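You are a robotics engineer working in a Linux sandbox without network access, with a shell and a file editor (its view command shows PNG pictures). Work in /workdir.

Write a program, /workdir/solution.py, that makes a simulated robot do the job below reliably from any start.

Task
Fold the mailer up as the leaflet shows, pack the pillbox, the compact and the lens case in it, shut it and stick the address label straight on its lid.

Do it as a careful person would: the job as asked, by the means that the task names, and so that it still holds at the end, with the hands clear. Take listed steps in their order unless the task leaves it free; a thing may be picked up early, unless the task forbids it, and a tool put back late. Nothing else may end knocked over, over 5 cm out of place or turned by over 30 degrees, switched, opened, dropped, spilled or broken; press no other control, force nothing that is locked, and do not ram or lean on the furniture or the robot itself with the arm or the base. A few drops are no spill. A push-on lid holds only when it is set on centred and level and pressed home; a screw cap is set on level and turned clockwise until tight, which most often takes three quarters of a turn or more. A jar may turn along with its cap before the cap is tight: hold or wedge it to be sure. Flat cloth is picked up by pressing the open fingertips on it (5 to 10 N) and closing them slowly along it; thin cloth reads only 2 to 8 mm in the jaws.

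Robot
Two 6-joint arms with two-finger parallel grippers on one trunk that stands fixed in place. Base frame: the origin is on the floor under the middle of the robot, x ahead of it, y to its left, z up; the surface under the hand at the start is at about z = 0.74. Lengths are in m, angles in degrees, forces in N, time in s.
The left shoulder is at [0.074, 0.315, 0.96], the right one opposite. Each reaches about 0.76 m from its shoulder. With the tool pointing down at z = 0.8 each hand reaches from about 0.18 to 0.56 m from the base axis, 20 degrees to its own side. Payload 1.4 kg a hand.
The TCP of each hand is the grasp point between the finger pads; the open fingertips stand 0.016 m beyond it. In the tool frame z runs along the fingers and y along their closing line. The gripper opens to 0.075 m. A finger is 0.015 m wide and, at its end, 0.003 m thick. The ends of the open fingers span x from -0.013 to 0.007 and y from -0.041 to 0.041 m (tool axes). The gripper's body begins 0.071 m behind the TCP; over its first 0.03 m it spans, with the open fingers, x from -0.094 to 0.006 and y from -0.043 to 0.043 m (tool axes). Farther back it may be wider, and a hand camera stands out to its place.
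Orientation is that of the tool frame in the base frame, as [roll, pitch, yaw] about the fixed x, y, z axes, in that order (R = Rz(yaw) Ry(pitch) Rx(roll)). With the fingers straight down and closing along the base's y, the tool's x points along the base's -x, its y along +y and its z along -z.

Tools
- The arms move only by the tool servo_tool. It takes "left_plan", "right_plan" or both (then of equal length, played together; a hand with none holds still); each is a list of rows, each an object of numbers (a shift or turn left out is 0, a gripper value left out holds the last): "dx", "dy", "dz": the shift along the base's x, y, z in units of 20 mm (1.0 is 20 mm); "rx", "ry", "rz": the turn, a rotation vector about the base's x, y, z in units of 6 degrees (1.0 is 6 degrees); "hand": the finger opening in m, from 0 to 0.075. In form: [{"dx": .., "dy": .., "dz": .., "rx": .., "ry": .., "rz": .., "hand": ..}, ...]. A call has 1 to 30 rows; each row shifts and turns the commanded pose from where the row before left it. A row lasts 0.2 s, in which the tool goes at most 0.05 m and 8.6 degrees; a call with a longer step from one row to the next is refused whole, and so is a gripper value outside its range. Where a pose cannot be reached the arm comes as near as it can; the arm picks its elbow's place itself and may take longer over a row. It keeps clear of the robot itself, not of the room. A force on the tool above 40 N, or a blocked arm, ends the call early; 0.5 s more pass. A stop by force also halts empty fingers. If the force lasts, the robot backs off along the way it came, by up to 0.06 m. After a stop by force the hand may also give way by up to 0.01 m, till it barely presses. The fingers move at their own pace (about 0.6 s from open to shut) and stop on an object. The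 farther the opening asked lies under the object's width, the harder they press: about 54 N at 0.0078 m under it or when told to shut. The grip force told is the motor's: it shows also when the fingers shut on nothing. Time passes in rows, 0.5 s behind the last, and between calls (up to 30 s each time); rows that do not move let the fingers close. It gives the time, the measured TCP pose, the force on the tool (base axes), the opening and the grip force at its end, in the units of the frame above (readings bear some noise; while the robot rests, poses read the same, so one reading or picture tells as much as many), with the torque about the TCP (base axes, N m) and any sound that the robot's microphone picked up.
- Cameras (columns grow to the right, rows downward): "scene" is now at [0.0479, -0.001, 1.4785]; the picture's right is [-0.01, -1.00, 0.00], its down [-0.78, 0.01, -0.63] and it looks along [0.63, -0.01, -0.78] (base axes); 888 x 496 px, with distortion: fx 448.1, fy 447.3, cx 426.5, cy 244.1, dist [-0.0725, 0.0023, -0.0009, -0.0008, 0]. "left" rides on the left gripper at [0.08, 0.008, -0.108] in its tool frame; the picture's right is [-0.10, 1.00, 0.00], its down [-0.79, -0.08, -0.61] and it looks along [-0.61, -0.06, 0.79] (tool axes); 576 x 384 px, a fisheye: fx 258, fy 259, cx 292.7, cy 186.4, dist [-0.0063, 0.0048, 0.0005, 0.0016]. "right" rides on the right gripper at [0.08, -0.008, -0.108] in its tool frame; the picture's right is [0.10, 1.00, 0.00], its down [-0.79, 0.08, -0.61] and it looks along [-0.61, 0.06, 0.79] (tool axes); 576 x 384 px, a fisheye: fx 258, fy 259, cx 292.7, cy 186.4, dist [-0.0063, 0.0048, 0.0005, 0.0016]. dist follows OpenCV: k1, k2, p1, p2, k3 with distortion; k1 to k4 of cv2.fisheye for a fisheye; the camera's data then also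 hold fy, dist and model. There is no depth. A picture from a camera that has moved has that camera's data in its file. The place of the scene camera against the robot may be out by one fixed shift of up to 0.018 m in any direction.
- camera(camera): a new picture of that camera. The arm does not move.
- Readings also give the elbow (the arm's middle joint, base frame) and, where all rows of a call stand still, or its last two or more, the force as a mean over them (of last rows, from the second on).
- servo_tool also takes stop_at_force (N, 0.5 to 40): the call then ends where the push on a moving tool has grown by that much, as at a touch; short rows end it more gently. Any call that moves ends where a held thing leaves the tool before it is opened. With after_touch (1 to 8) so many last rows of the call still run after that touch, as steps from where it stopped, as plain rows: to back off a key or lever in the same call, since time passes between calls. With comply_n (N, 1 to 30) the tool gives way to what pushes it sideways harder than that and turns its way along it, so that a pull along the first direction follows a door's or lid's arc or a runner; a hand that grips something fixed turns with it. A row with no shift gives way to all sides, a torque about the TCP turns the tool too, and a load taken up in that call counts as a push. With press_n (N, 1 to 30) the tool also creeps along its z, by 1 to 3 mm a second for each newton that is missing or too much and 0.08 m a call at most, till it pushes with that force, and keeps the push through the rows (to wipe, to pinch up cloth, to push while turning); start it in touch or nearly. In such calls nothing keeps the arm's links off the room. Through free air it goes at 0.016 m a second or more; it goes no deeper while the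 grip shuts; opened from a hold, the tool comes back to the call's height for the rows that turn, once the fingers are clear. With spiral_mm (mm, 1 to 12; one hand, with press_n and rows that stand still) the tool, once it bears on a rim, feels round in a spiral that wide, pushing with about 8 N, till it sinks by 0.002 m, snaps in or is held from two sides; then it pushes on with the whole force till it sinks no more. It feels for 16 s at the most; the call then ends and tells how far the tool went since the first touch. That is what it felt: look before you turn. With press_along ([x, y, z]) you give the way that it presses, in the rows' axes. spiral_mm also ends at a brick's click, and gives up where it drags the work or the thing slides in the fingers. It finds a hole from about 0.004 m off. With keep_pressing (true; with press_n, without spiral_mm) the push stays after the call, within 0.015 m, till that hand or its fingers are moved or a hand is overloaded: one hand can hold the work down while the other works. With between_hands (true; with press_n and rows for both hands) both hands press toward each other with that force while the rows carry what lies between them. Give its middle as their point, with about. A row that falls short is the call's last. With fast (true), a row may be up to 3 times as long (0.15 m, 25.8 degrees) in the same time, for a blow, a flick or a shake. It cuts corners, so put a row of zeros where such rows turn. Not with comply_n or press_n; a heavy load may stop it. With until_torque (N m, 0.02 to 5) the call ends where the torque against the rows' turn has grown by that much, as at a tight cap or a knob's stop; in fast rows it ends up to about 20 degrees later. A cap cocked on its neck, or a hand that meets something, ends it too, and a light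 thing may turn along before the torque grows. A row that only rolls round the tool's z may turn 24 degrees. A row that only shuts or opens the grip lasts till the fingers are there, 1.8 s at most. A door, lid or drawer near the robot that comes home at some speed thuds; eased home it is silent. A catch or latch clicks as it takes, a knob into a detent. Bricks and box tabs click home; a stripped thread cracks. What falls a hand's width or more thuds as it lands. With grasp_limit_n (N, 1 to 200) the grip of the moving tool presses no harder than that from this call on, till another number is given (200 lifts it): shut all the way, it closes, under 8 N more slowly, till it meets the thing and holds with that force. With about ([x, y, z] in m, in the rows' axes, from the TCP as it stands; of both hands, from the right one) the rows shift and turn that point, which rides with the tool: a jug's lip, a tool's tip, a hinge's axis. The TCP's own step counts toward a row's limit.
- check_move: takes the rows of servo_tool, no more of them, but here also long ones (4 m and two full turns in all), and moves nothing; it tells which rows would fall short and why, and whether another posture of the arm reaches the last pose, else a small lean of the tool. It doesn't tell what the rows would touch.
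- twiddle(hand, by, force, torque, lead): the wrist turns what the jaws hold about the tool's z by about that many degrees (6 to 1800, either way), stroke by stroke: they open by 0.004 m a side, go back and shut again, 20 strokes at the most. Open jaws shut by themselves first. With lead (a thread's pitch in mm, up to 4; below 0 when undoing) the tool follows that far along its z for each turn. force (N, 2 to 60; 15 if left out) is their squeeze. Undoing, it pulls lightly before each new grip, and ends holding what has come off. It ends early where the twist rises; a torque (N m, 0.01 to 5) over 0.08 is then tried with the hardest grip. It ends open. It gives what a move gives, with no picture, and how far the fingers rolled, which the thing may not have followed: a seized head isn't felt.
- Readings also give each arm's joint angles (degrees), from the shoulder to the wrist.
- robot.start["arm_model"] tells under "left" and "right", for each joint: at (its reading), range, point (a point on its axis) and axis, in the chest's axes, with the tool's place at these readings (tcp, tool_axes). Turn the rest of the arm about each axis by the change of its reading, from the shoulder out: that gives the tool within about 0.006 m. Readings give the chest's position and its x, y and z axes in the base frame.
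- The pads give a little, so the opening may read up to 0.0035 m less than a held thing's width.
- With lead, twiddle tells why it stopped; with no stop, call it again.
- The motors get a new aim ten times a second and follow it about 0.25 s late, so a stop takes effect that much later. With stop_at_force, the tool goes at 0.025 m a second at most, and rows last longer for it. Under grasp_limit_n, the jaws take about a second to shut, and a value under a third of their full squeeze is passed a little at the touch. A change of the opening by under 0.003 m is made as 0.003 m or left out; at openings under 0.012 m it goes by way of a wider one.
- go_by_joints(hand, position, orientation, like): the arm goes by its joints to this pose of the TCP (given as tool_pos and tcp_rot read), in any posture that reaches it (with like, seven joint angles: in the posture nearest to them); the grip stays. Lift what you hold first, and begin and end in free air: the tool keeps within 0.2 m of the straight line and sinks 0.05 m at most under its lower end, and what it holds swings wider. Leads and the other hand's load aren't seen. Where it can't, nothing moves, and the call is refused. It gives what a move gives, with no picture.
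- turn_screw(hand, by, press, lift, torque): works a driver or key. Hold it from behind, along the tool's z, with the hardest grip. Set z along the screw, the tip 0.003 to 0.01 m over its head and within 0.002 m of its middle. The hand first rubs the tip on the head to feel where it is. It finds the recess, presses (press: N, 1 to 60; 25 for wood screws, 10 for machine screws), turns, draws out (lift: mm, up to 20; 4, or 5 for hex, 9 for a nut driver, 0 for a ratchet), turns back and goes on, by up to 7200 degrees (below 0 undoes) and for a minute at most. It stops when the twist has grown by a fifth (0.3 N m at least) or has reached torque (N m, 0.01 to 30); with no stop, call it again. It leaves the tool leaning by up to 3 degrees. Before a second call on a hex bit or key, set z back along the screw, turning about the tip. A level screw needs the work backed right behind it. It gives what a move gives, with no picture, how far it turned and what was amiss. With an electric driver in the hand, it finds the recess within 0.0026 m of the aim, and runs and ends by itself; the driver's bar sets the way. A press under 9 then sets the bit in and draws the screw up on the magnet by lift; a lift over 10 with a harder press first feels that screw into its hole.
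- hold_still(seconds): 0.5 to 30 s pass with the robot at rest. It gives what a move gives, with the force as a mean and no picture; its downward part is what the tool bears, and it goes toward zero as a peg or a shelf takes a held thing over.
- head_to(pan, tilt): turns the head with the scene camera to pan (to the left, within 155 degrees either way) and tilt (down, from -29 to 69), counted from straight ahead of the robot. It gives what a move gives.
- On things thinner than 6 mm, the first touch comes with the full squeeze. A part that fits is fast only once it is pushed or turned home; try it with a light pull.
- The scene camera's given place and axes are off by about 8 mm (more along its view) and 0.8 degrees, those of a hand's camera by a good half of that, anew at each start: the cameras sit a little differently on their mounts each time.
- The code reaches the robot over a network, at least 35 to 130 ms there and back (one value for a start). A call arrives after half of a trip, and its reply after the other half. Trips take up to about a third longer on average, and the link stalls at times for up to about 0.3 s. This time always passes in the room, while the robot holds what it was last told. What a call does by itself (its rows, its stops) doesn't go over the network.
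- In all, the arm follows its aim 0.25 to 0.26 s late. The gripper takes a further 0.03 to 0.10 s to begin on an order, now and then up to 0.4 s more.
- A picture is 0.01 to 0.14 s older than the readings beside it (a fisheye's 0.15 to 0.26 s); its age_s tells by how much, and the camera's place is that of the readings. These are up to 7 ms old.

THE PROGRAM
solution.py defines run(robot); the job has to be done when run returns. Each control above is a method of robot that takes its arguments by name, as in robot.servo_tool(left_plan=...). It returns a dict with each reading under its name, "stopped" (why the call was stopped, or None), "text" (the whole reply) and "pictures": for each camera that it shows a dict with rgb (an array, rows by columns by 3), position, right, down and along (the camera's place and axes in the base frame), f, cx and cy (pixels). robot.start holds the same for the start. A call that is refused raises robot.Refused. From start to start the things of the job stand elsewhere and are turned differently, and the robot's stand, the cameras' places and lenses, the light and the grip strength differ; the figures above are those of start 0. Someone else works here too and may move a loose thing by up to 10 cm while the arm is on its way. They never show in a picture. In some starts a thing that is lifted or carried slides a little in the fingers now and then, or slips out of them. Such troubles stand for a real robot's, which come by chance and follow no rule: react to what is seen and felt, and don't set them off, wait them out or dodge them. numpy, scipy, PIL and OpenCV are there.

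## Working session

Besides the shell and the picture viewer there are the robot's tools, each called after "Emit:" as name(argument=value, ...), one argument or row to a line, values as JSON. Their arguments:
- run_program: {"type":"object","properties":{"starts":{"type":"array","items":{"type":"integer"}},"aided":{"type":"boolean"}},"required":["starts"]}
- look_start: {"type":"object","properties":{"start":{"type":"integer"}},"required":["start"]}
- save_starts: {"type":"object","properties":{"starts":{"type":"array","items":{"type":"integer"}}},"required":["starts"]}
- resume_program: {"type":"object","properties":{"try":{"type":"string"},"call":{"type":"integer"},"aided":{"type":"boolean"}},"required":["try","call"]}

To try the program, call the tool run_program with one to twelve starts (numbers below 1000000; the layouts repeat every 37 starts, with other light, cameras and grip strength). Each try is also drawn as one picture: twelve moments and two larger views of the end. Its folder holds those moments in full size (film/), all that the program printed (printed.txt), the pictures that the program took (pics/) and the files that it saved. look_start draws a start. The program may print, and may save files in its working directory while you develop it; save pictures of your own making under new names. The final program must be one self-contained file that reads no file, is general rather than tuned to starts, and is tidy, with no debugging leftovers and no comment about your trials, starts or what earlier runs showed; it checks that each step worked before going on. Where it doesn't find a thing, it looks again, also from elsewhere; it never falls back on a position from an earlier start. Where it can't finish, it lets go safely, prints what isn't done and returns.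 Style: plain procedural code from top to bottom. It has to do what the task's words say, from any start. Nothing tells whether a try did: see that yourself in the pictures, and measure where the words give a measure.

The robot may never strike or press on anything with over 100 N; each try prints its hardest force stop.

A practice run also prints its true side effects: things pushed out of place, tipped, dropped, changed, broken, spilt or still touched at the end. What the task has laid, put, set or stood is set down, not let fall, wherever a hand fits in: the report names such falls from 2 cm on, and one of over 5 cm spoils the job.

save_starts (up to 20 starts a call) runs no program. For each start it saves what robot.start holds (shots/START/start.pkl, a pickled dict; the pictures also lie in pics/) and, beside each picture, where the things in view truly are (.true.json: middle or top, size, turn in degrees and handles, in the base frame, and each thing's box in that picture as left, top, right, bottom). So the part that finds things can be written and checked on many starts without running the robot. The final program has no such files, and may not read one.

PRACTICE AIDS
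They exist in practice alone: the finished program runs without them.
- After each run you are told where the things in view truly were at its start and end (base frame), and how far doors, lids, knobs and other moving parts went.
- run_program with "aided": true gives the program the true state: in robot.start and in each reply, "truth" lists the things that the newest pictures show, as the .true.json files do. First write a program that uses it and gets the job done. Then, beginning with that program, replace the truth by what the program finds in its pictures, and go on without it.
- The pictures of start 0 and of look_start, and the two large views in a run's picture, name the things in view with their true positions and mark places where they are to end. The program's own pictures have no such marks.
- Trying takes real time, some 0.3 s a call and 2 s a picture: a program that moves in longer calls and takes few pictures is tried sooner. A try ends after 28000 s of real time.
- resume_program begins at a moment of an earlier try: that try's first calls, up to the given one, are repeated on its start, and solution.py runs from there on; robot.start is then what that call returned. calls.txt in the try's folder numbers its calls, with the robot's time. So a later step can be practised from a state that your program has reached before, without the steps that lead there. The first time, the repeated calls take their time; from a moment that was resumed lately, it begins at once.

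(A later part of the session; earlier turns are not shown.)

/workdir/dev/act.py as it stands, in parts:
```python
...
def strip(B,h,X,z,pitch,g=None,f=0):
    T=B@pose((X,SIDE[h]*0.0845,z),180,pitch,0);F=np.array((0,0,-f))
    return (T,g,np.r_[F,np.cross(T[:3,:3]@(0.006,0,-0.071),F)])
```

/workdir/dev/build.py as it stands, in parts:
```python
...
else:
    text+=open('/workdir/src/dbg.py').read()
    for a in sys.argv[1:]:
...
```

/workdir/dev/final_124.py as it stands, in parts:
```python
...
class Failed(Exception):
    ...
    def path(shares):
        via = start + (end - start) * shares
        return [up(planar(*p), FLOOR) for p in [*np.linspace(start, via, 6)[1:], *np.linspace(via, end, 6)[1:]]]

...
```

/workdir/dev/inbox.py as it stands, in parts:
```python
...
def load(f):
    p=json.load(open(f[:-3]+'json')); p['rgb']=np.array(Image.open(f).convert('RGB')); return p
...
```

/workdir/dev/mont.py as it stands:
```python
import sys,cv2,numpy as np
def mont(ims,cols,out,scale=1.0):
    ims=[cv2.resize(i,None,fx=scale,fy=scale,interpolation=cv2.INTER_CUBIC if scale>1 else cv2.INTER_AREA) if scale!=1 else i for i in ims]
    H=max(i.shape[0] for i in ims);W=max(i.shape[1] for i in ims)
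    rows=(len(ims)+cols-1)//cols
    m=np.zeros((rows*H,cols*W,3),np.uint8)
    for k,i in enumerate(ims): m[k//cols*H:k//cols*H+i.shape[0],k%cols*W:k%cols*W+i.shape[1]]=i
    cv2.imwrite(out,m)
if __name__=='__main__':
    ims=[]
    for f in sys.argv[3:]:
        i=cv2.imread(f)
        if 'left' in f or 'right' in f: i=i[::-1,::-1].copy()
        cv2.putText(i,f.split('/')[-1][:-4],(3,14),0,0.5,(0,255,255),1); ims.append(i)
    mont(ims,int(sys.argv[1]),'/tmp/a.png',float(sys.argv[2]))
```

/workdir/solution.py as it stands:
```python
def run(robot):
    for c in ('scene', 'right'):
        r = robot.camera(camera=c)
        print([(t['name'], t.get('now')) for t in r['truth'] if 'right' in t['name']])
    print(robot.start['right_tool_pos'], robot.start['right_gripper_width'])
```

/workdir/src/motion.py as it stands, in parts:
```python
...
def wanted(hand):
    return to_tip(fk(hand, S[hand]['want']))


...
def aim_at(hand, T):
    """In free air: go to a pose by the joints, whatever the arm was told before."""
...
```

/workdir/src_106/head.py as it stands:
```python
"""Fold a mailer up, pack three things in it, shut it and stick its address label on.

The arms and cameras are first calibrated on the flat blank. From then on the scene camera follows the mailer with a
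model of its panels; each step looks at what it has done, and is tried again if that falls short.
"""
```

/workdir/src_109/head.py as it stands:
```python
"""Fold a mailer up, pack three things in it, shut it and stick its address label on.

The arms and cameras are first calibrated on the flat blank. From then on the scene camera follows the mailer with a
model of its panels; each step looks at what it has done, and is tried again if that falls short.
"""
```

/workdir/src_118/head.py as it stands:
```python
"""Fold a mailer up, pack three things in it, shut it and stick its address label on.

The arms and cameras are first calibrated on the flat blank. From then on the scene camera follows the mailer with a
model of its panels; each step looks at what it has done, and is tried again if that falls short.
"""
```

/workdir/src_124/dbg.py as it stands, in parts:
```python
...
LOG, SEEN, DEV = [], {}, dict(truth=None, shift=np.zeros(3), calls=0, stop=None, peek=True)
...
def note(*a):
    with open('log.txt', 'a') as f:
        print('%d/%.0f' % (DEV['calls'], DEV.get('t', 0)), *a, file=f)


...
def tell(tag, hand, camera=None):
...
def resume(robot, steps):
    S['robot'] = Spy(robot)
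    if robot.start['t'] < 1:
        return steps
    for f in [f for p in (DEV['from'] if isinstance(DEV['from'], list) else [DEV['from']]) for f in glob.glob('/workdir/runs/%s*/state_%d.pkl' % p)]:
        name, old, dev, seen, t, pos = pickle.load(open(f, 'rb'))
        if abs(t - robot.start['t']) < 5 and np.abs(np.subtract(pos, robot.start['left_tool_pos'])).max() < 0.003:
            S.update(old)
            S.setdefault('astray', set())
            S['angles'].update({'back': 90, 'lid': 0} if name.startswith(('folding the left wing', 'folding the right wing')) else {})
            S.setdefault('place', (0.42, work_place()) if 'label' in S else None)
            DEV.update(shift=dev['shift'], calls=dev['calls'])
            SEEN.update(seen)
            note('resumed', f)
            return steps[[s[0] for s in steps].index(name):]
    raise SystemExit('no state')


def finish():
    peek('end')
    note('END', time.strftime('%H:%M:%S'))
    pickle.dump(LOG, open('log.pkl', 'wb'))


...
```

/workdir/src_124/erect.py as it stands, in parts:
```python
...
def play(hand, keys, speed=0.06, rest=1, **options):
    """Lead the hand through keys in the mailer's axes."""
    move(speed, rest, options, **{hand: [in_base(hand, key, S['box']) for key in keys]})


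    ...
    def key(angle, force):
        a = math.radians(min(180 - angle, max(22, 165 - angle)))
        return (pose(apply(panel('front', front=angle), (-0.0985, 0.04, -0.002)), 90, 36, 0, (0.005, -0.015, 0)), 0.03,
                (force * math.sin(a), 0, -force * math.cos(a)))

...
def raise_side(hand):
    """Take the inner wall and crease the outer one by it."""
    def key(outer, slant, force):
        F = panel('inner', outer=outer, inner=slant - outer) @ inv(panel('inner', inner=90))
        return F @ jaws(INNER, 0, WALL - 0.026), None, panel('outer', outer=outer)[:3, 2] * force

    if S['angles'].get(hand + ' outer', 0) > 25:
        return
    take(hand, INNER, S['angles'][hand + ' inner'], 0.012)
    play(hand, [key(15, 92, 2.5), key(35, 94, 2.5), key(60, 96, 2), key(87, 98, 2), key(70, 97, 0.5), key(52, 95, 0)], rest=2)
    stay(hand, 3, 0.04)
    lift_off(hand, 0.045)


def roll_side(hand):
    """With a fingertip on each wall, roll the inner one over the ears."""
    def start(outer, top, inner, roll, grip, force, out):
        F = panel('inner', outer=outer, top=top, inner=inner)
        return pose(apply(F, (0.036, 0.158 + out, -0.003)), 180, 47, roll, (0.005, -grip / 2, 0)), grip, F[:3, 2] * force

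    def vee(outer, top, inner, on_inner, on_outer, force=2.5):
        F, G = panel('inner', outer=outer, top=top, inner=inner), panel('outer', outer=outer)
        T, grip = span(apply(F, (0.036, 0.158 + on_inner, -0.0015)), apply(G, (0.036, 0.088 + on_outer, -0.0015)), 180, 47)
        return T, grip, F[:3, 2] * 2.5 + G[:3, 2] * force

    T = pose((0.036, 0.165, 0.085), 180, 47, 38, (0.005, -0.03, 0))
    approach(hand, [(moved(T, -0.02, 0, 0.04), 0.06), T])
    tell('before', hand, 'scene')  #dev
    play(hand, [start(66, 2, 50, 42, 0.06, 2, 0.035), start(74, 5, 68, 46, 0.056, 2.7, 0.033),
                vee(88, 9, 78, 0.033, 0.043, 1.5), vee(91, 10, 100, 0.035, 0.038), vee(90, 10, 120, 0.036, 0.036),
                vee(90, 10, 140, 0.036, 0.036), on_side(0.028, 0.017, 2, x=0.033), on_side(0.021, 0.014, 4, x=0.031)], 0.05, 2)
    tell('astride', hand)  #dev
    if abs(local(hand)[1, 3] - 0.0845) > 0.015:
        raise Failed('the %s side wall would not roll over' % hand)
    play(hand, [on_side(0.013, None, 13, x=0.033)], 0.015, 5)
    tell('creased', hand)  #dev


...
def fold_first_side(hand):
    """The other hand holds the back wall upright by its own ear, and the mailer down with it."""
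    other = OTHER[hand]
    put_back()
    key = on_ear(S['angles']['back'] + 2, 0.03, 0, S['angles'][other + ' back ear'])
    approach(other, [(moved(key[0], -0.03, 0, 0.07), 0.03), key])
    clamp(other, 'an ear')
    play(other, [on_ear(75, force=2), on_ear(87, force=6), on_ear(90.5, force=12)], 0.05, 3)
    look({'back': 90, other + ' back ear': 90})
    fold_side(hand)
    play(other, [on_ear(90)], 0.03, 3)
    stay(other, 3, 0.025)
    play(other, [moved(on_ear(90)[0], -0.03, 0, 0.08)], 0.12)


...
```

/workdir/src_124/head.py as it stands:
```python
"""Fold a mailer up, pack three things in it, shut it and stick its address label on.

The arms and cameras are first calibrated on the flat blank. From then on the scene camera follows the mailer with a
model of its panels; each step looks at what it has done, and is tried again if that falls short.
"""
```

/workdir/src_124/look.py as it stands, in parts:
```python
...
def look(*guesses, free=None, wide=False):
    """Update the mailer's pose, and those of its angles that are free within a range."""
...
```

Emit:
resume_program(
  try="124_start1210",
  call=366,
  aided=true,
)

```text
start 1210: the program ran to its end; ended at 730 s after 2 calls; force stops 0; side effects: lp box left back ear is still touched; picture: runs/126_start1210/film.png
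truly, at the start (base frame, m): mailer middle [0.43, 0.071, 0.741], turned -126.0 degrees; pillbox middle [0.371, 0.472, 0.759], turned 72.0 degrees; mailer inside top [0.433, 0.068, 0.743], turned -126.0 degrees; compact middle [0.447, 0.447, 0.758], turned 72.0 degrees; lens case middle [0.523, 0.423, 0.758], turned 72.0 degrees; address label middle [0.488, -0.301, 0.815], turned -100.0 degrees; lost property board middle [0.452, 0.446, 0.745], turned 72.0 degrees; mailer right front ear middle [0.295, 0.032, 0.741], turned to -0.0 degrees (shut 90.0, open 0.0); mailer right inner wall middle [0.319, -0.083, 0.741], turned to 0.0 degrees (shut 90.0, open 0.0); mailer right wall top middle [0.339, -0.055, 0.741], turned to 0.0 degrees (shut 90.0, open 0.0); mailer right outer wall middle [0.36, -0.027, 0.741], turned to -0.0 degrees (shut 90.0, open 0.0); mailer right back ear middle [0.436, -0.069, 0.741], turned to 0.0 degrees (shut 90.0, open 0.0); mailer left front ear middle [0.424, 0.21, 0.741], turned to -0.0 degrees (shut 90.0, open 0.0); mailer front wall middle [0.359, 0.122, 0.741], turned to 0.0 degrees (shut 90.0, open 0.0); mailer back wall middle [0.501, 0.019, 0.741], turned to -0.0 degrees (shut 90.0, open 0.0); mailer left inner wall middle [0.54, 0.224, 0.741], turned to 0.0 degrees (shut 90.0, open 0.0)
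truly, at the end (base frame, m): mailer middle [0.427, 0.065, 0.741], turned -87.0 degrees; pillbox middle [0.371, 0.472, 0.759], turned 72.0 degrees; mailer inside top [0.431, 0.065, 0.743], turned -87.0 degrees; compact middle [0.447, 0.447, 0.758], turned 72.0 degrees; lens case middle [0.523, 0.423, 0.758], turned 72.0 degrees; address label middle [0.488, -0.301, 0.815], turned -100.0 degrees; mailer left back ear middle [0.454, 0.151, 0.772], turned to 89.8 degrees (shut 90.0, open 0.0); mailer left front ear middle [0.386, 0.145, 0.775], turned to 94.7 degrees (shut 90.0, open 0.0); mailer left outer wall middle [0.42, 0.185, 0.742], turned to 0.8 degrees (shut 90.0, open 0.0); mailer right inner wall middle [0.436, -0.103, 0.793], turned to 44.1 degrees (shut 90.0, open 0.0); mailer left wall top middle [0.418, 0.219, 0.743], turned to 1.2 degrees (shut 90.0, open 0.0); mailer right wall top middle [0.435, -0.086, 0.764], turned to 1.0 degrees (shut 90.0, open 0.0); mailer left inner wall middle [0.417, 0.245, 0.765], turned to 42.8 degrees (shut 90.0, open 0.0); mailer left lid wing middle [0.481, 0.168, 0.86], turned to -0.6 degrees (shut 90.0, open 0.0); mailer back wall middle [0.484, 0.068, 0.773], turned to 89.3 degrees (shut 90.0, open 0.0); mailer right outer wall middle [0.434, -0.053, 0.752], turned to 19.3 degrees (shut 90.0, open 0.0)
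truly, parts that move: mailer right front ear turns from 90 (shut) to 0 (open) degrees: -0 at the start, -76 to 172 on the way, 96.9 at the end; mailer right inner wall turns from 90 (shut) to 0 (open) degrees: 0 at the start, 0 to 86.5 on the way, 44.1 at the end; mailer right wall top turns from 90 (shut) to 0 (open) degrees: 0 at the start, -0.1 to 8.3 on the way, 1 at the end; mailer right outer wall turns from 90 (shut) to 0 (open) degrees: -0 at the start, -2.3 to 44.6 on the way, 19.3 at the end; mailer right back ear turns from 90 (shut) to 0 (open) degrees: 0 at the start, 0 to 153.2 on the way, 85.4 at the end; mailer left front ear turns from 90 (shut) to 0 (open) degrees: -0 at the start, -76 to 169.8 on the way, 94.7 at the end; mailer front wall turns from 90 (shut) to 0 (open) degrees: 0 at the start, -39.3 to 160.4 on the way, 81.1 at the end; mailer back wall turns from 90 (shut) to 0 (open) degrees: -0 at the start, -0.2 to 137.5 on the way, 89.3 at the end
[('mailer right inner wall', 44.1), ('mailer right wall top', 1.0), ('mailer right outer wall', 19.3)]
[('mailer right inner wall', 44.1), ('mailer right wall top', 1.0), ('mailer right outer wall', 19.3)]
[0.467, -0.1335, 0.8267] 0.0601
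```

```bash
cd /workdir && cp dev/final_124.py solution.py; ls runs/126_start1210/pics runs/126_start1210/film; python3 - <<'E'
import glob,re,cv2,sys
sys.path.append('/workdir/dev')
from mont import mont
out=[]
for f in sorted(glob.glob('/workdir/runs/*/log.txt')):
    n=int(f.split('/')[3].split('_')[0])
    if n<86: continue
    A={}
    for l in open(f):
        if ' pic ' in l:
            for k,v in re.findall(r'(\w+)=(-?\d+)',l): A[k]=int(v)
        if 'locking the right side' in l: E=dict(A)
        m=re.search(r' before (right) .*\[([^\[\]]*)\]$',l.strip())
        if m: out.append((E.get('rbe'),E.get('rfe'),E.get('lbe'),E.get('lfe'),E.get('front'),E.get('back'),f.split('/')[3],m.group(2)))
for o in sorted(out,key=lambda o:o[0] or 0)[:14]: print(o)
print([o for o in out if '1210' in o[6]])
import numpy as np
for k in range(6): print(np.percentile([o[k] for o in out if o[k]],[0,10,50,90,100]))
fs=sorted(glob.glob('/workdir/runs/126_start1210/pics/*.png'))
ims=[]
for f in ['/workdir/runs/124_start1210/pics/390_scene.png']+fs[-2:]:
    i=cv2.imread(f)
    if 'scene' in f: i=i[150:390,300:660]
    ims.append(cv2.resize(i,(720,480),interpolation=cv2.INTER_CUBIC))
mont(ims,2,'/tmp/a.png',1.0)
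E
```

```text
runs/126_start1210/film:
00_0s.png
01_27s.png
02_64s.png
03_94s.png
04_120s.png
05_181s.png
06_234s.png
07_325s.png
08_407s.png
09_506s.png
10_709s.png
11_730s.png

runs/126_start1210/pics:
416_scene.json
416_scene.png
417_right.json
417_right.png
(None, None, None, None, None, None, '092_start125', '37.9, 0.7, 43.7')
(None, 92, None, None, 93, 66, '098_start131', '38.8, 0.4, 39.9')
(None, None, 69, 93, 73, 66, '098_start137', '37.2, 0.7, 43.7')
(None, 93, None, 92, 77, 67, '098_start138', '37.8, 0.8, 43.9')
(None, -42, 72, 93, 77, 67, '098_start139', 'None, 0.9, 40.0')
(None, -12, None, 91, 76, 67, '098_start140', '37.9, 0.4, 41.4')
(None, 93, None, 96, 76, 66, '098_start141', '38.4, 0.6, 47.8')
(None, None, None, 92, 77, 67, '098_start142', 'None, 0.8, 44.2')
(None, None, 88, 93, 95, 67, '098_start144', 'None, 1.0, 43.2')
(None, 93, None, 93, 76, 67, '098_start145', 'None, 0.8, 41.9')
(None, 91, None, 95, 74, 66, '098_start146', '38.2, 0.7, 42.8')
(None, 96, None, 94, 74, 67, '098_start147', 'None, 1.2, 41.5')
(None, -42, None, 92, 77, 67, '104_start111', '39.1, 0.2, 38.2')
(None, -40, None, 96, 74, 66, '104_start114', 'None, 1.2, 39.7')
[(None, None, None, 94, 74, 67, '125_start1210', 'None, 0.7, 43.1')]
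[86.  86.3 87.5 88.7 89. ]
[-43. -37.  93.  96.  97.]
[69.  72.  79.5 86.7 88. ]
[-42.  -33.5  92.5  95.   96. ]
[68. 73. 76. 94. 95.]
[61. 66. 67. 67. 70.]
```

View /tmp/a.png

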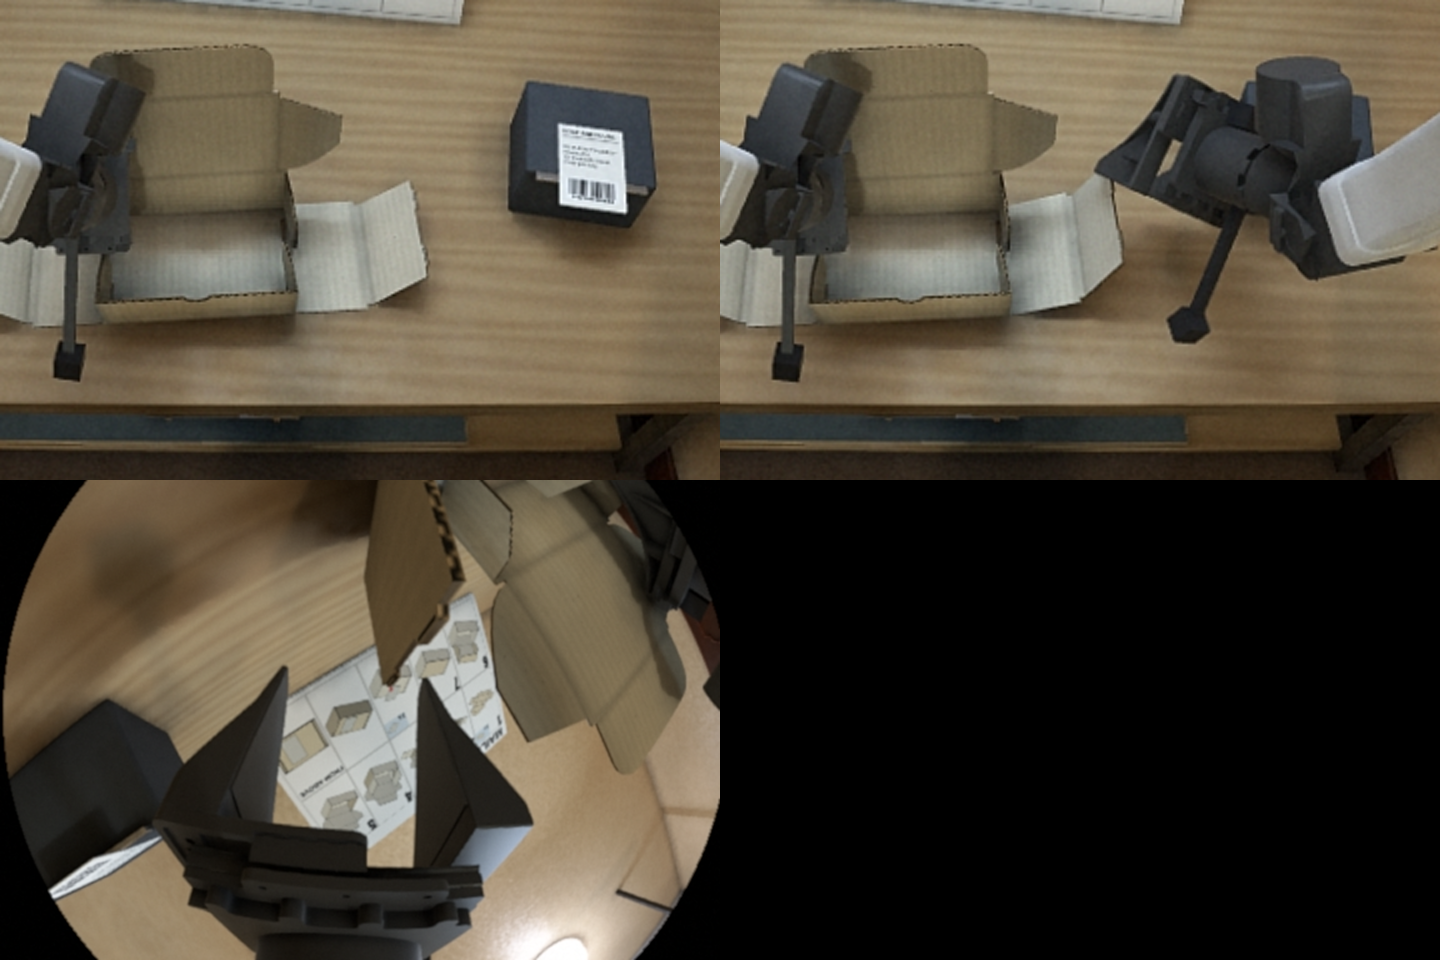

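```bash
cd /workdir && sed -n '/folding the left ears/,/locking the right/p' runs/125_start1210/log.txt | cut -c1-190; python3 - <<'E'
import glob,pickle
import numpy as np
R={}
for f in sorted(glob.glob('/workdir/runs/10[458]*/log.pkl')+glob.glob('/workdir/runs/098*/log.pkl')):
    try: L=pickle.load(open(f,'rb'))
    except Exception as e: continue
    seq={}
    for e in L:
        A={t['name'][7:]:t.get('now') for t in e['truth'] or []}
        if e['tag']=='ear': continue
        for s in ('left','right'):
            v=A.get(s+' back ear')
            if v and v>50 and e['S']['angles'].get(s+' outer',0)<70 and e['tag'] in ('','before'): seq.setdefault(s,[]).append((v,round(e['S']['angles'].get(s+' back ear',0))))
    print(f.split('/')[3],seq)
E
```

```text
266/526 ===== folding the left ears in 00:10:21
279/546 >> 39 ear left at [ 66.9 127.4   6.6] off [-4.2  1.4 -5. ] rot [-0.5  1.1  0.2] Fz -5.6 g 0.0 40.3 [8.5, 67.7, 0.0]
281/548 >> 40 ear left at [ 51.6 124.1  18.9] off [-2.9  0.2  1.1] rot [-0.7  0.5 -0.1] Fz -3.7 g 0.0 40.1 [28.1, 71.8, 0.0]
283/550 >> 41 ear left at [ 36.4 109.9  25.5] off [-2.6 -2.2  1.9] rot [-0.9  0.3 -0.1] Fz -3.8 g 0.0 40.4 [59.5, 73.8, 0.0]
285/552 >> 42 ear left at [33.1 91.1 27.2] off [-0.1 -0.2  0.3] rot [ 0.2 -0.   1.4] Fz -3.3 g 0.0 40.9 [89.1, 70.4, 0.0]
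287/553 >> 43 ear left at [35.8 73.3 27.3] off [ 1.4 -0.3  1. ] rot [-0.2 -0.2 -0.9] Fz -0.5 g 0.0 40.0 [116.7, 65.4, 0.0]
289/555 >> 44 ear left at [42.7 60.4 27.8] off [ 3.  -2.8  4. ] rot [-0.4 -0.9 -0.5] Fz 5.1 g 0.0 40.4 [140.4, 63.5, 0.0]
291/556 >> 45 ear left at [54.5 52.3 24.8] off [ 5.6 -2.6  5.5] rot [-0.7 -1.5  0.1] Fz 4.3 g 0.0 40.7 [160.4, 62.0, 0.0]
298/569 >> 46 ear left at [-62.6 125.9  12.9] off [-1.   5.  -1.1] rot [0.7 0.5 0.7] Fz 3.6 g 0.0 40.8 [-2.5, 91.4, 0.0]
300/571 >> 47 ear left at [-34.2 112.8  15.1] off [ 1.  -1.8  2.1] rot [-0.6 -0.3 -0.1] Fz 3.4 g 0.0 41.3 [43.0, 91.4, 0.0]
302/574 >> 48 ear left at [-23.9  91.5  14.1] off [-3.3  0.  -0.2] rot [ 0.5  0.5 -0.1] Fz 2.0 g 0.0 41.3 [88.8, 91.4, 0.0]
304/576 >> 49 ear left at [-23.   69.1  16.2] off [-1.  -4.1  1.1] rot [-0.6 -0.2 -0.3] Fz 2.8 g 0.0 40.5 [129.2, 86.9, 0.0]
306/577 >> 50 ear left at [-30.3  58.5  16.6] off [-2.2 -4.1  2.5] rot [-0.9  0.2 -0.2] Fz 2.5 g 0.0 40.8 [147.5, 83.0, 0.0]
308/579 >> 51 ear left at [-42.2  53.8  14.6] off [-4.  -0.6  1.6] rot [-0.1  0.8 -0.3] Fz 1.4 g 0.0 41.0 [168.5, 83.0, 0.0]
313/590   pic 52 scene  | lfe=94
313/590 look 52 q 0.60 err [0.1 0.3] 0 lbe=89(89) lfe=96(94) back=62() front=82()
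314/595 ===== folding the right ears in 00:11:35
327/615 >> 53 ear right at [  70.5 -128.5    3.4] off [-0.8 -2.5 -7.9] rot [-0.8  1.1 -0.5] Fz -5.3 g 0.0 41.1 [5.2, 62.9, 0.0]
329/616 >> 54 ear right at [  52.1 -124.3   18. ] off [-2.8 -0.4  0.1] rot [-0.1  0.7  0.6] Fz -4.1 g 0.0 40.9 [27.1, 69.6, 0.0]
331/619 >> 55 ear right at [  39.  -113.1   27.4] off [-0.6 -1.   3.3] rot [ 0.6 -0.3  0.1] Fz -4.6 g 0.0 40.7 [52.1, 74.0, 0.0]
333/621   pic 56 scene  | box 422 54 0 tilt 0
333/621 >> 56 ear right at [ 32.8 -88.7  27.8] off [-1.1  2.7  0.3] rot [ 0.7  0.1 -0.3] Fz -4.8 g 0.0 40.4 [91.9, 74.8, 0.0]
335/622 >> 57 ear right at [ 38.9 -76.2  30.9] off [ 3.8 -2.6  3.8] rot [-0.3 -0.7  0. ] Fz 4.6 g 0.0 41.4 [112.7, 68.6, 0.0]
337/624 >> 58 ear right at [ 41.2 -63.6  23.9] off [ 0.8 -0.4 -0.4] rot [-0.  -0.3 -0. ] Fz 3.9 g 0.0 40.5 [136.9, 64.9, 0.0]
339/625 >> 59 ear right at [ 54.4 -52.1  25. ] off [5.  2.8 5.5] rot [ 1.2 -1.3 -0.7] Fz 2.7 g 0.0 40.6 [161.4, 61.0, 0.0]
348/640 >> 60 ear right at [ -65.8 -129.7   10.1] off [-2.2 -8.9 -2.9] rot [-1.1  0.7 -0.8] Fz 5.0 g 0.0 40.7 [0.2, 81.1, 0.0]
350/642 >> 61 ear right at [ -36.5 -112.    16.5] off [0.7 2.6 0.8] rot [ 0.7 -0.3 -0.1] Fz 2.0 g 0.0 41.1 [44.0, 82.6, 0.0]
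352/645 >> 62 ear right at [-28.  -90.8  16.5] off [-5.1  0.7 -2.5] rot [-0.8  0.4  0.4] Fz 1.5 g 0.0 41.0 [86.2, 85.1, 0.0]
354/647 >> 63 ear right at [-23.8 -65.3  23.9] off [0.8 7.8 4.2] rot [ 1.2 -0.3  0.3] Fz 2.7 g 0.0 40.9 [131.2, 82.1, 0.0]
356/648 >> 64 ear right at [-32.4 -57.9  19.8] off [-2.1  4.7  2.1] rot [ 0.7 -0.1  0.4] Fz 2.4 g 0.0 41.1 [146.1, 81.1, 0.0]
358/650 >> 65 ear right at [-44.3 -54.8  16.3] off [-3.9 -0.4  1.1] rot [-0.4  0.6  0.3] Fz 2.4 g 0.0 40.8 [166.7, 80.8, 0.0]
363/661 look 66 q 0.61 err [-0.9 -0.7] -0 rbe=88() rfe=94() back=62() front=80()
364/665 ===== locking the right side wall 00:12:51
104_start111 {'left': [(85.6, 86), (89.7, 86), (90.3, 90), (89.5, 90), (89.5, 90), (89.5, 90)], 'right': [(88.8, 89)]}
104_start114 {'left': [(75.7, 76), (90.5, 76), (90.8, 90), (88.1, 90), (87.9, 90), (89.5, 90)], 'right': [(89.2, 89)]}
104_start115 {'right': [(91.6, 0), (91.5, 91), (89.5, 91)], 'left': [(85.4, 88), (85.8, 90), (89.8, 90)]}
104_start116 {'right': [(90.9, 0), (90.8, 90)], 'left': [(90.7, 72), (90.9, 90), (89.9, 90)]}
104_start117 {'left': [(72.2, 0), (72.2, 74), (88.2, 74), (90.0, 90), (86.0, 90), (85.9, 90), (85.8, 90), (89.5, 90)], 'right': [(88.3, 86)]}
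104_start122 {'left': [(90.9, 84), (90.9, 90), (89.7, 90)], 'right': [(86.5, 86)]}
104_start149 {'right': [(90.5, 0), (90.4, 91), (89.5, 91)], 'left': [(88.8, 90), (88.0, 90), (90.7, 90)]}
104_start150 {'left': [(87.3, 87), (90.2, 87), (90.6, 90), (89.8, 90), (89.7, 90), (89.5, 90)], 'right': [(88.9, 90)]}
104_start155 {'left': [(89.3, 72), (89.0, 90), (88.6, 90)], 'right': [(87.4, 87)]}
104_start156 {'left': [(86.3, 0), (86.3, 87), (90.5, 87), (90.6, 90), (89.5, 90), (89.4, 90), (89.5, 90)], 'right': [(84.7, 85)]}
104_start157 {'right': [(88.3, 0), (88.3, 88), (89.5, 88)], 'left': [(88.1, 94), (87.9, 90), (88.2, 90)]}
104_start158 {'right': [(91.4, 0), (91.3, 90), (89.5, 90)], 'left': [(89.1, 72), (88.2, 90), (87.2, 90)]}
105_start150 {'left': [(79.6, 0), (79.6, 80), (89.8, 80), (89.5, 90), (88.7, 90), (88.7, 90), (89.5, 90)], 'right': [(90.9, 91)]}
105_start160 {'right': [(87.3, 0), (87.3, 87), (89.5, 87)], 'left': [(88.3, 87), (88.0, 90), (88.4, 90)]}
105_start161 {'left': [(87.4, 0), (87.4, 88), (87.9, 88), (88.3, 90), (89.0, 90), (88.9, 90), (89.5, 90)], 'right': [(87.7, 86)]}
105_start162 {'left': [(82.9, 83), (88.7, 83), (88.6, 90), (88.6, 90), (88.5, 90), (89.5, 90)], 'right': [(91.8, 90)]}
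105_start163 {'left': [(89.5, 84), (89.7, 90), (89.2, 90)], 'right': [(90.6, 90)]}
105_start164 {'left': [(90.3, 87), (90.4, 90), (86.3, 90)], 'right': [(84.7, 85)]}
105_start165 {'left': [(89.8, 77), (90.0, 90), (89.0, 90)], 'right': [(88.9, 89)]}
105_start166 {'left': [(91.2, 85), (91.9, 90), (89.6, 90)], 'right': [(88.2, 88)]}
105_start167 {'right': [(90.2, 0), (90.1, 90), (89.5, 90)], 'left': [(89.8, 84), (90.3, 90), (88.7, 90)]}
105_start168 {'right': [(85.7, 0), (85.7, 86), (89.5, 86)], 'left': [(89.4, 85), (88.9, 90), (87.4, 90)]}
105_start169 {'right': [(91.8, 0), (91.7, 91)], 'left': [(90.3, 77), (90.8, 90), (88.8, 90)]}
105_start170 {'right': [(88.8, 0), (88.8, 88)], 'left': [(89.2, 85), (89.6, 90), (88.9, 90)]}
108_start1137 {'left': [(71.8, 0), (71.8, 72), (90.9, 72), (91.1, 90), (90.3, 90), (90.3, 90), (89.5, 90)], 'right': [(89.2, 88)]}
108_start1140 {'left': [(81.6, 82), (89.2, 82), (89.2, 90), (88.9, 90), (88.8, 90)], 'right': [(89.1, 89)]}
108_start1143 {'left': [(86.9, 0), (86.9, 87), (89.3, 87), (89.2, 90), (87.4, 90), (87.4, 90), (89.5, 90)], 'right': [(88.7, 88)]}
```

```bash
cd /workdir && cat dev/build.py && python3 - <<'E'
import re
p='/workdir/src/dbg.py'
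s=open(p).read()
s=s.replace("""        if abs(t - robot.start['t']) < 5 and np.abs(np.subtract(pos, robot.start['left_tool_pos'])).max() < 0.003:
""","""        if DEV.get('force') or abs(t - robot.start['t']) < 5 and np.abs(np.subtract(pos, robot.start['left_tool_pos'])).max() < 0.003:
""")
s=s.replace("""            note('resumed', f)
""","""            note('resumed', f)
            if DEV.get('force'):
                for hand in SIDE:
                    aim_at(hand, wanted(hand))
                look(free=DEV['force'])
""")
open(p,'w').write(s)
p='/workdir/src/erect.py'
s=open(p).read()
s=s.replace("""    play(hand, [key(15, 92, 2.5), key(35, 94, 2.5), key(60, 96, 2), key(87, 98, 2), key(70, 97, 0.5), key(52, 95, 0)], rest=2)
""","""    play(hand, [key(15, 92, 2.5), key(35, 94, 2.5), key(60, 96, 2), key(87, 98, 2)])
    tell('raised', hand)  #dev
    tell('raised', hand, 'scene')  #dev
    play(hand, [key(70, 97, 0.5), key(52, 95, 0)], rest=2)
""")
s=s.replace("""    tell('before', hand, 'scene')  #dev
""","""    tell('before', hand, 'scene')  #dev
    if DEV.get('early'): finish(); raise SystemExit  #dev
""")
open(p,'w').write(s)
E
ls runs/125_start1210/; python3 dev/build.py "DEV['from']=('125',364)" "DEV['force']={'back':(40,95),'left back ear':(60,110),'right back ear':(60,110),'front':(72,110)}" "DEV['early']=1"
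```

```text
import sys,re,py_compile
ORDER=['kin','cam','model','tips','motion','flat','card','things','look','erect','pack','shut','label','main']
text=''.join(open(f'/workdir/src/{f}.py').read() for f in ORDER)
if 'final' in sys.argv:
    text=open('/workdir/src/head.py').read()+''.join(l for l in text.splitlines(True) if not l.rstrip().endswith('#dev'))
    for a,b in (("    pic = S['robot'].camera(camera=camera)['pictures'][camera]\n    return pic\n","    return S['robot'].camera(camera=camera)['pictures'][camera]\n"),
                ("    best = max(fits, key=lambda fit: fit[2])\n    return best\n","    return max(fits, key=lambda fit: fit[2])\n"),
                ("except (Failed, S['robot'].Refused) as trouble:","except (Failed, S['robot'].Refused):")):
        assert text.count(a)==1,a
        text=text.replace(a,b)
else:
    text+=open('/workdir/src/dbg.py').read()
    for a in sys.argv[1:]:
        text+='\n'+a+'\n'
open('/workdir/solution.py','w').write(text)
py_compile.compile('/workdir/solution.py',doraise=True)
print(len(text.splitlines()),'lines')
calls.txt
film
film.png
log.pkl
log.txt
pics
printed.txt
solution.py
state_1.pkl
state_167.pkl
state_189.pkl
state_228.pkl
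state_266.pkl
state_314.pkl
state_364.pkl
state_418.pkl
state_474.pkl
state_54.pkl
state_58.pkl
state_79.pkl
2326 lines
```

Emit:
resume_program(
  try="124_start1210",
  call=344,
  aided=true,
)

```text
start 1210: the program ran to its end; ended at 732 s after 30 calls; force stops 0; side effects: lp box left back ear is still touched; picture: runs/127_start1210/film.png
truly, at the start (base frame, m): mailer middle [0.43, 0.071, 0.741], turned -126.0 degrees; pillbox middle [0.371, 0.472, 0.759], turned 72.0 degrees; mailer inside top [0.433, 0.068, 0.743], turned -126.0 degrees; compact middle [0.447, 0.447, 0.758], turned 72.0 degrees; lens case middle [0.523, 0.423, 0.758], turned 72.0 degrees; address label middle [0.488, -0.301, 0.815], turned -100.0 degrees; lost property board middle [0.452, 0.446, 0.745], turned 72.0 degrees; mailer right front ear middle [0.295, 0.032, 0.741], turned to -0.0 degrees (shut 90.0, open 0.0); mailer right inner wall middle [0.319, -0.083, 0.741], turned to 0.0 degrees (shut 90.0, open 0.0); mailer right wall top middle [0.339, -0.055, 0.741], turned to 0.0 degrees (shut 90.0, open 0.0); mailer right outer wall middle [0.36, -0.027, 0.741], turned to -0.0 degrees (shut 90.0, open 0.0); mailer right back ear middle [0.436, -0.069, 0.741], turned to 0.0 degrees (shut 90.0, open 0.0); mailer left front ear middle [0.424, 0.21, 0.741], turned to -0.0 degrees (shut 90.0, open 0.0); mailer front wall middle [0.359, 0.122, 0.741], turned to 0.0 degrees (shut 90.0, open 0.0); mailer back wall middle [0.501, 0.019, 0.741], turned to -0.0 degrees (shut 90.0, open 0.0); mailer left inner wall middle [0.54, 0.224, 0.741], turned to 0.0 degrees (shut 90.0, open 0.0)
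truly, at the end (base frame, m): mailer middle [0.429, 0.057, 0.741], turned -87.0 degrees; pillbox middle [0.371, 0.472, 0.759], turned 72.0 degrees; mailer inside top [0.433, 0.058, 0.743], turned -87.0 degrees; compact middle [0.447, 0.447, 0.758], turned 72.0 degrees; lens case middle [0.523, 0.423, 0.758], turned 72.0 degrees; address label middle [0.488, -0.301, 0.815], turned -100.0 degrees; mailer left back ear middle [0.457, 0.145, 0.772], turned to 88.6 degrees (shut 90.0, open 0.0); mailer left front ear middle [0.388, 0.138, 0.775], turned to 94.6 degrees (shut 90.0, open 0.0); mailer left outer wall middle [0.423, 0.177, 0.742], turned to 0.1 degrees (shut 90.0, open 0.0); mailer right inner wall middle [0.437, -0.086, 0.82], turned to 39.8 degrees (shut 90.0, open 0.0); mailer right wall top middle [0.437, -0.08, 0.787], turned to 1.0 degrees (shut 90.0, open 0.0); mailer left wall top middle [0.421, 0.212, 0.742], turned to 1.2 degrees (shut 90.0, open 0.0); mailer left lid wing middle [0.484, 0.161, 0.86], turned to -0.5 degrees (shut 90.0, open 0.0); mailer left inner wall middle [0.419, 0.237, 0.763], turned to 42.8 degrees (shut 90.0, open 0.0); mailer back wall middle [0.486, 0.061, 0.773], turned to 89.0 degrees (shut 90.0, open 0.0); mailer right outer wall middle [0.436, -0.054, 0.763], turned to 42.5 degrees (shut 90.0, open 0.0)
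truly, parts that move: mailer right front ear turns from 90 (shut) to 0 (open) degrees: -0 at the start, -76 to 172 on the way, 96.9 at the end; mailer right inner wall turns from 90 (shut) to 0 (open) degrees: 0 at the start, 0 to 86.5 on the way, 39.8 at the end; mailer right wall top turns from 90 (shut) to 0 (open) degrees: 0 at the start, -2.9 to 8.4 on the way, 1 at the end; mailer right outer wall turns from 90 (shut) to 0 (open) degrees: -0 at the start, -2.3 to 88.1 on the way, 42.5 at the end; mailer right back ear turns from 90 (shut) to 0 (open) degrees: 0 at the start, 0 to 153.2 on the way, 85.4 at the end; mailer left front ear turns from 90 (shut) to 0 (open) degrees: -0 at the start, -76 to 169.8 on the way, 94.6 at the end; mailer front wall turns from 90 (shut) to 0 (open) degrees: 0 at the start, -39.3 to 160.4 on the way, 80.7 at the end; mailer back wall turns from 90 (shut) to 0 (open) degrees: -0 at the start, -0.2 to 137.5 on the way, 89 at the end
```

```bash
cd /workdir; cut -c1-200 runs/127_start1210/log.txt
```

```text
364/0 resumed /workdir/runs/125_start1210/state_364.pkl
367/689   pic 0 scene  | box 432 60 2 tilt 0
367/689 look 0 q 0.61 err [ 0.4 -0.4] 0 back=61() lbe=86(86) rbe=82() front=81(81)
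368/692 ===== locking the right side wall 00:54:52
374/702 clamped an ear 0.0021 53.1
376/706   pic 1 scene  | back=88 rfe=97 box 430 58 3 tilt 0
376/706 look 1 q 0.58 err [ 1.2 -0.1] 0
382/718 shut to 0.0021 52.6
382/718 clamped a flap 0.0021 52.6
384/720 >> 2 raised right at [  3.8 -85.6 110.9] off [-0.7  0.6  2.1] rot [0.4 0.2 0.2] Fz -1.8 g 0.002 52.9 [88.1, -2.9, 13.1]
385/720 >> 3 raised right at [  3.8 -85.6 110.9] off [-0.7  0.6  2.1] rot [0.4 0.2 0.2] Fz -1.8 g 0.002 52.9 [88.1, -2.9, 13.1]
393/732 >> 4 before right at [  38.7 -190.6   68.8] off [-0.7  0.3 -0.6] rot [ 0.3  0.2 -0.2] Fz 0.8 g 0.0601 0.0 [42.5, 1.0, 39.8]
394/732   pic 5 scene end |
394/732 END 00:55:55
```

```bash
cd /workdir && python3 dev/build.py "DEV['from']=('125',364)" "DEV['force']={'back':(40,95),'left back ear':(60,110),'right back ear':(60,110),'front':(72,110)}" "DEV['early']=1" && sed -i 's/on_ear(90.5, force=12)/on_ear(92.5, force=12)/' solution.py
```

```text
2326 lines
```

Emit:
resume_program(
  try="124_start1210",
  call=344,
  aided=true,
)

```text
start 1210: the program ran to its end; ended at 732 s after 30 calls; force stops 0; side effects: lp box left back ear is still touched; picture: runs/128_start1210/film.png
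truly, at the start (base frame, m): mailer middle [0.43, 0.071, 0.741], turned -126.0 degrees; pillbox middle [0.371, 0.472, 0.759], turned 72.0 degrees; mailer inside top [0.433, 0.068, 0.743], turned -126.0 degrees; compact middle [0.447, 0.447, 0.758], turned 72.0 degrees; lens case middle [0.523, 0.423, 0.758], turned 72.0 degrees; address label middle [0.488, -0.301, 0.815], turned -100.0 degrees; lost property board middle [0.452, 0.446, 0.745], turned 72.0 degrees; mailer right front ear middle [0.295, 0.032, 0.741], turned to -0.0 degrees (shut 90.0, open 0.0); mailer right inner wall middle [0.319, -0.083, 0.741], turned to 0.0 degrees (shut 90.0, open 0.0); mailer right wall top middle [0.339, -0.055, 0.741], turned to 0.0 degrees (shut 90.0, open 0.0); mailer right outer wall middle [0.36, -0.027, 0.741], turned to -0.0 degrees (shut 90.0, open 0.0); mailer right back ear middle [0.436, -0.069, 0.741], turned to 0.0 degrees (shut 90.0, open 0.0); mailer left front ear middle [0.424, 0.21, 0.741], turned to -0.0 degrees (shut 90.0, open 0.0); mailer front wall middle [0.359, 0.122, 0.741], turned to 0.0 degrees (shut 90.0, open 0.0); mailer back wall middle [0.501, 0.019, 0.741], turned to -0.0 degrees (shut 90.0, open 0.0); mailer left inner wall middle [0.54, 0.224, 0.741], turned to 0.0 degrees (shut 90.0, open 0.0)
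truly, at the end (base frame, m): mailer middle [0.43, 0.063, 0.741], turned -87.0 degrees; pillbox middle [0.371, 0.472, 0.759], turned 72.0 degrees; mailer inside top [0.434, 0.064, 0.743], turned -87.0 degrees; compact middle [0.447, 0.447, 0.758], turned 72.0 degrees; lens case middle [0.523, 0.423, 0.758], turned 72.0 degrees; address label middle [0.488, -0.301, 0.815], turned -100.0 degrees; mailer left back ear middle [0.456, 0.15, 0.771], turned to 89.4 degrees (shut 90.0, open 0.0); mailer left front ear middle [0.389, 0.144, 0.775], turned to 94.5 degrees (shut 90.0, open 0.0); mailer left outer wall middle [0.423, 0.183, 0.742], turned to 0.8 degrees (shut 90.0, open 0.0); mailer right inner wall middle [0.438, -0.105, 0.791], turned to 44.1 degrees (shut 90.0, open 0.0); mailer left wall top middle [0.422, 0.218, 0.743], turned to 1.2 degrees (shut 90.0, open 0.0); mailer right wall top middle [0.437, -0.088, 0.762], turned to 1.0 degrees (shut 90.0, open 0.0); mailer left lid wing middle [0.481, 0.166, 0.86], turned to -0.5 degrees (shut 90.0, open 0.0); mailer back wall middle [0.486, 0.066, 0.773], turned to 90.5 degrees (shut 90.0, open 0.0); mailer left inner wall middle [0.42, 0.243, 0.764], turned to 42.8 degrees (shut 90.0, open 0.0); mailer right lid wing middle [0.489, -0.034, 0.86], turned to 6.2 degrees (shut 90.0, open 0.0)
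truly, parts that move: mailer right front ear turns from 90 (shut) to 0 (open) degrees: -0 at the start, -0 to 96.9 on the way, 96.9 at the end; mailer right inner wall turns from 90 (shut) to 0 (open) degrees: 0 at the start, 0 to 79.4 on the way, 44.1 at the end; mailer right wall top turns from 90 (shut) to 0 (open) degrees: 0 at the start, -0.2 to 8.4 on the way, 1 at the end; mailer right outer wall turns from 90 (shut) to 0 (open) degrees: -0 at the start, -0 to 41.8 on the way, 18.2 at the end; mailer right back ear turns from 90 (shut) to 0 (open) degrees: 0 at the start, 0 to 88 on the way, 88 at the end; mailer left front ear turns from 90 (shut) to 0 (open) degrees: -0 at the start, -0 to 94.6 on the way, 94.5 at the end; mailer front wall turns from 90 (shut) to 0 (open) degrees: 0 at the start, 0 to 80.7 on the way, 80.7 at the end; mailer back wall turns from 90 (shut) to 0 (open) degrees: -0 at the start, -0 to 90.5 on the way, 90.5 at the end
```

```bash
cd /workdir; cut -c1-200 runs/128_start1210/log.txt
```

```text
364/0 resumed /workdir/runs/125_start1210/state_364.pkl
367/689   pic 0 scene  | box 432 60 2 tilt 0
367/689 look 0 q 0.60 err [ 0.6 -0.4] 0 back=61() lbe=86(86) rbe=82() front=81(81)
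368/692 ===== locking the right side wall 00:56:58
374/702 clamped an ear 0.0021 53.3
376/705   pic 1 scene  | back=90 rfe=97 box 431 58 3 tilt 0
376/705 look 1 q 0.62 err [0.4 0.6] 1
381/716 shut to 0.0021 53.5
381/716 clamped a flap 0.0021 53.5
383/719   pic 2 right  | box 430 64 2 tilt 4
383/719 >> 2 raised right at [  -1.2 -118.9  100.5] off [ -5.6 -32.7  -8.3] rot [-6.3  2.2 -1. ] Fz -2.9 g 0.0021 53.3 [41.4, 3.6, 56.5]
384/719 >> 3 raised right at [  -1.2 -118.9  100.5] off [ -5.6 -32.7  -8.3] rot [-6.3  2.2 -1. ] Fz -2.9 g 0.0021 53.3 [41.3, 3.6, 56.5]
393/732   pic 4 scene  | box 430 63 3 tilt 0
393/732 >> 4 before right at [  39.1 -190.2   71.2] off [-0.4  0.7  1.8] rot [ 0.4  0.1 -0.1] Fz 4.5 g 0.0601 0.0 [None, 1.0, 44.1]
394/732   pic 5 scene end |
394/732 END 00:57:59
```

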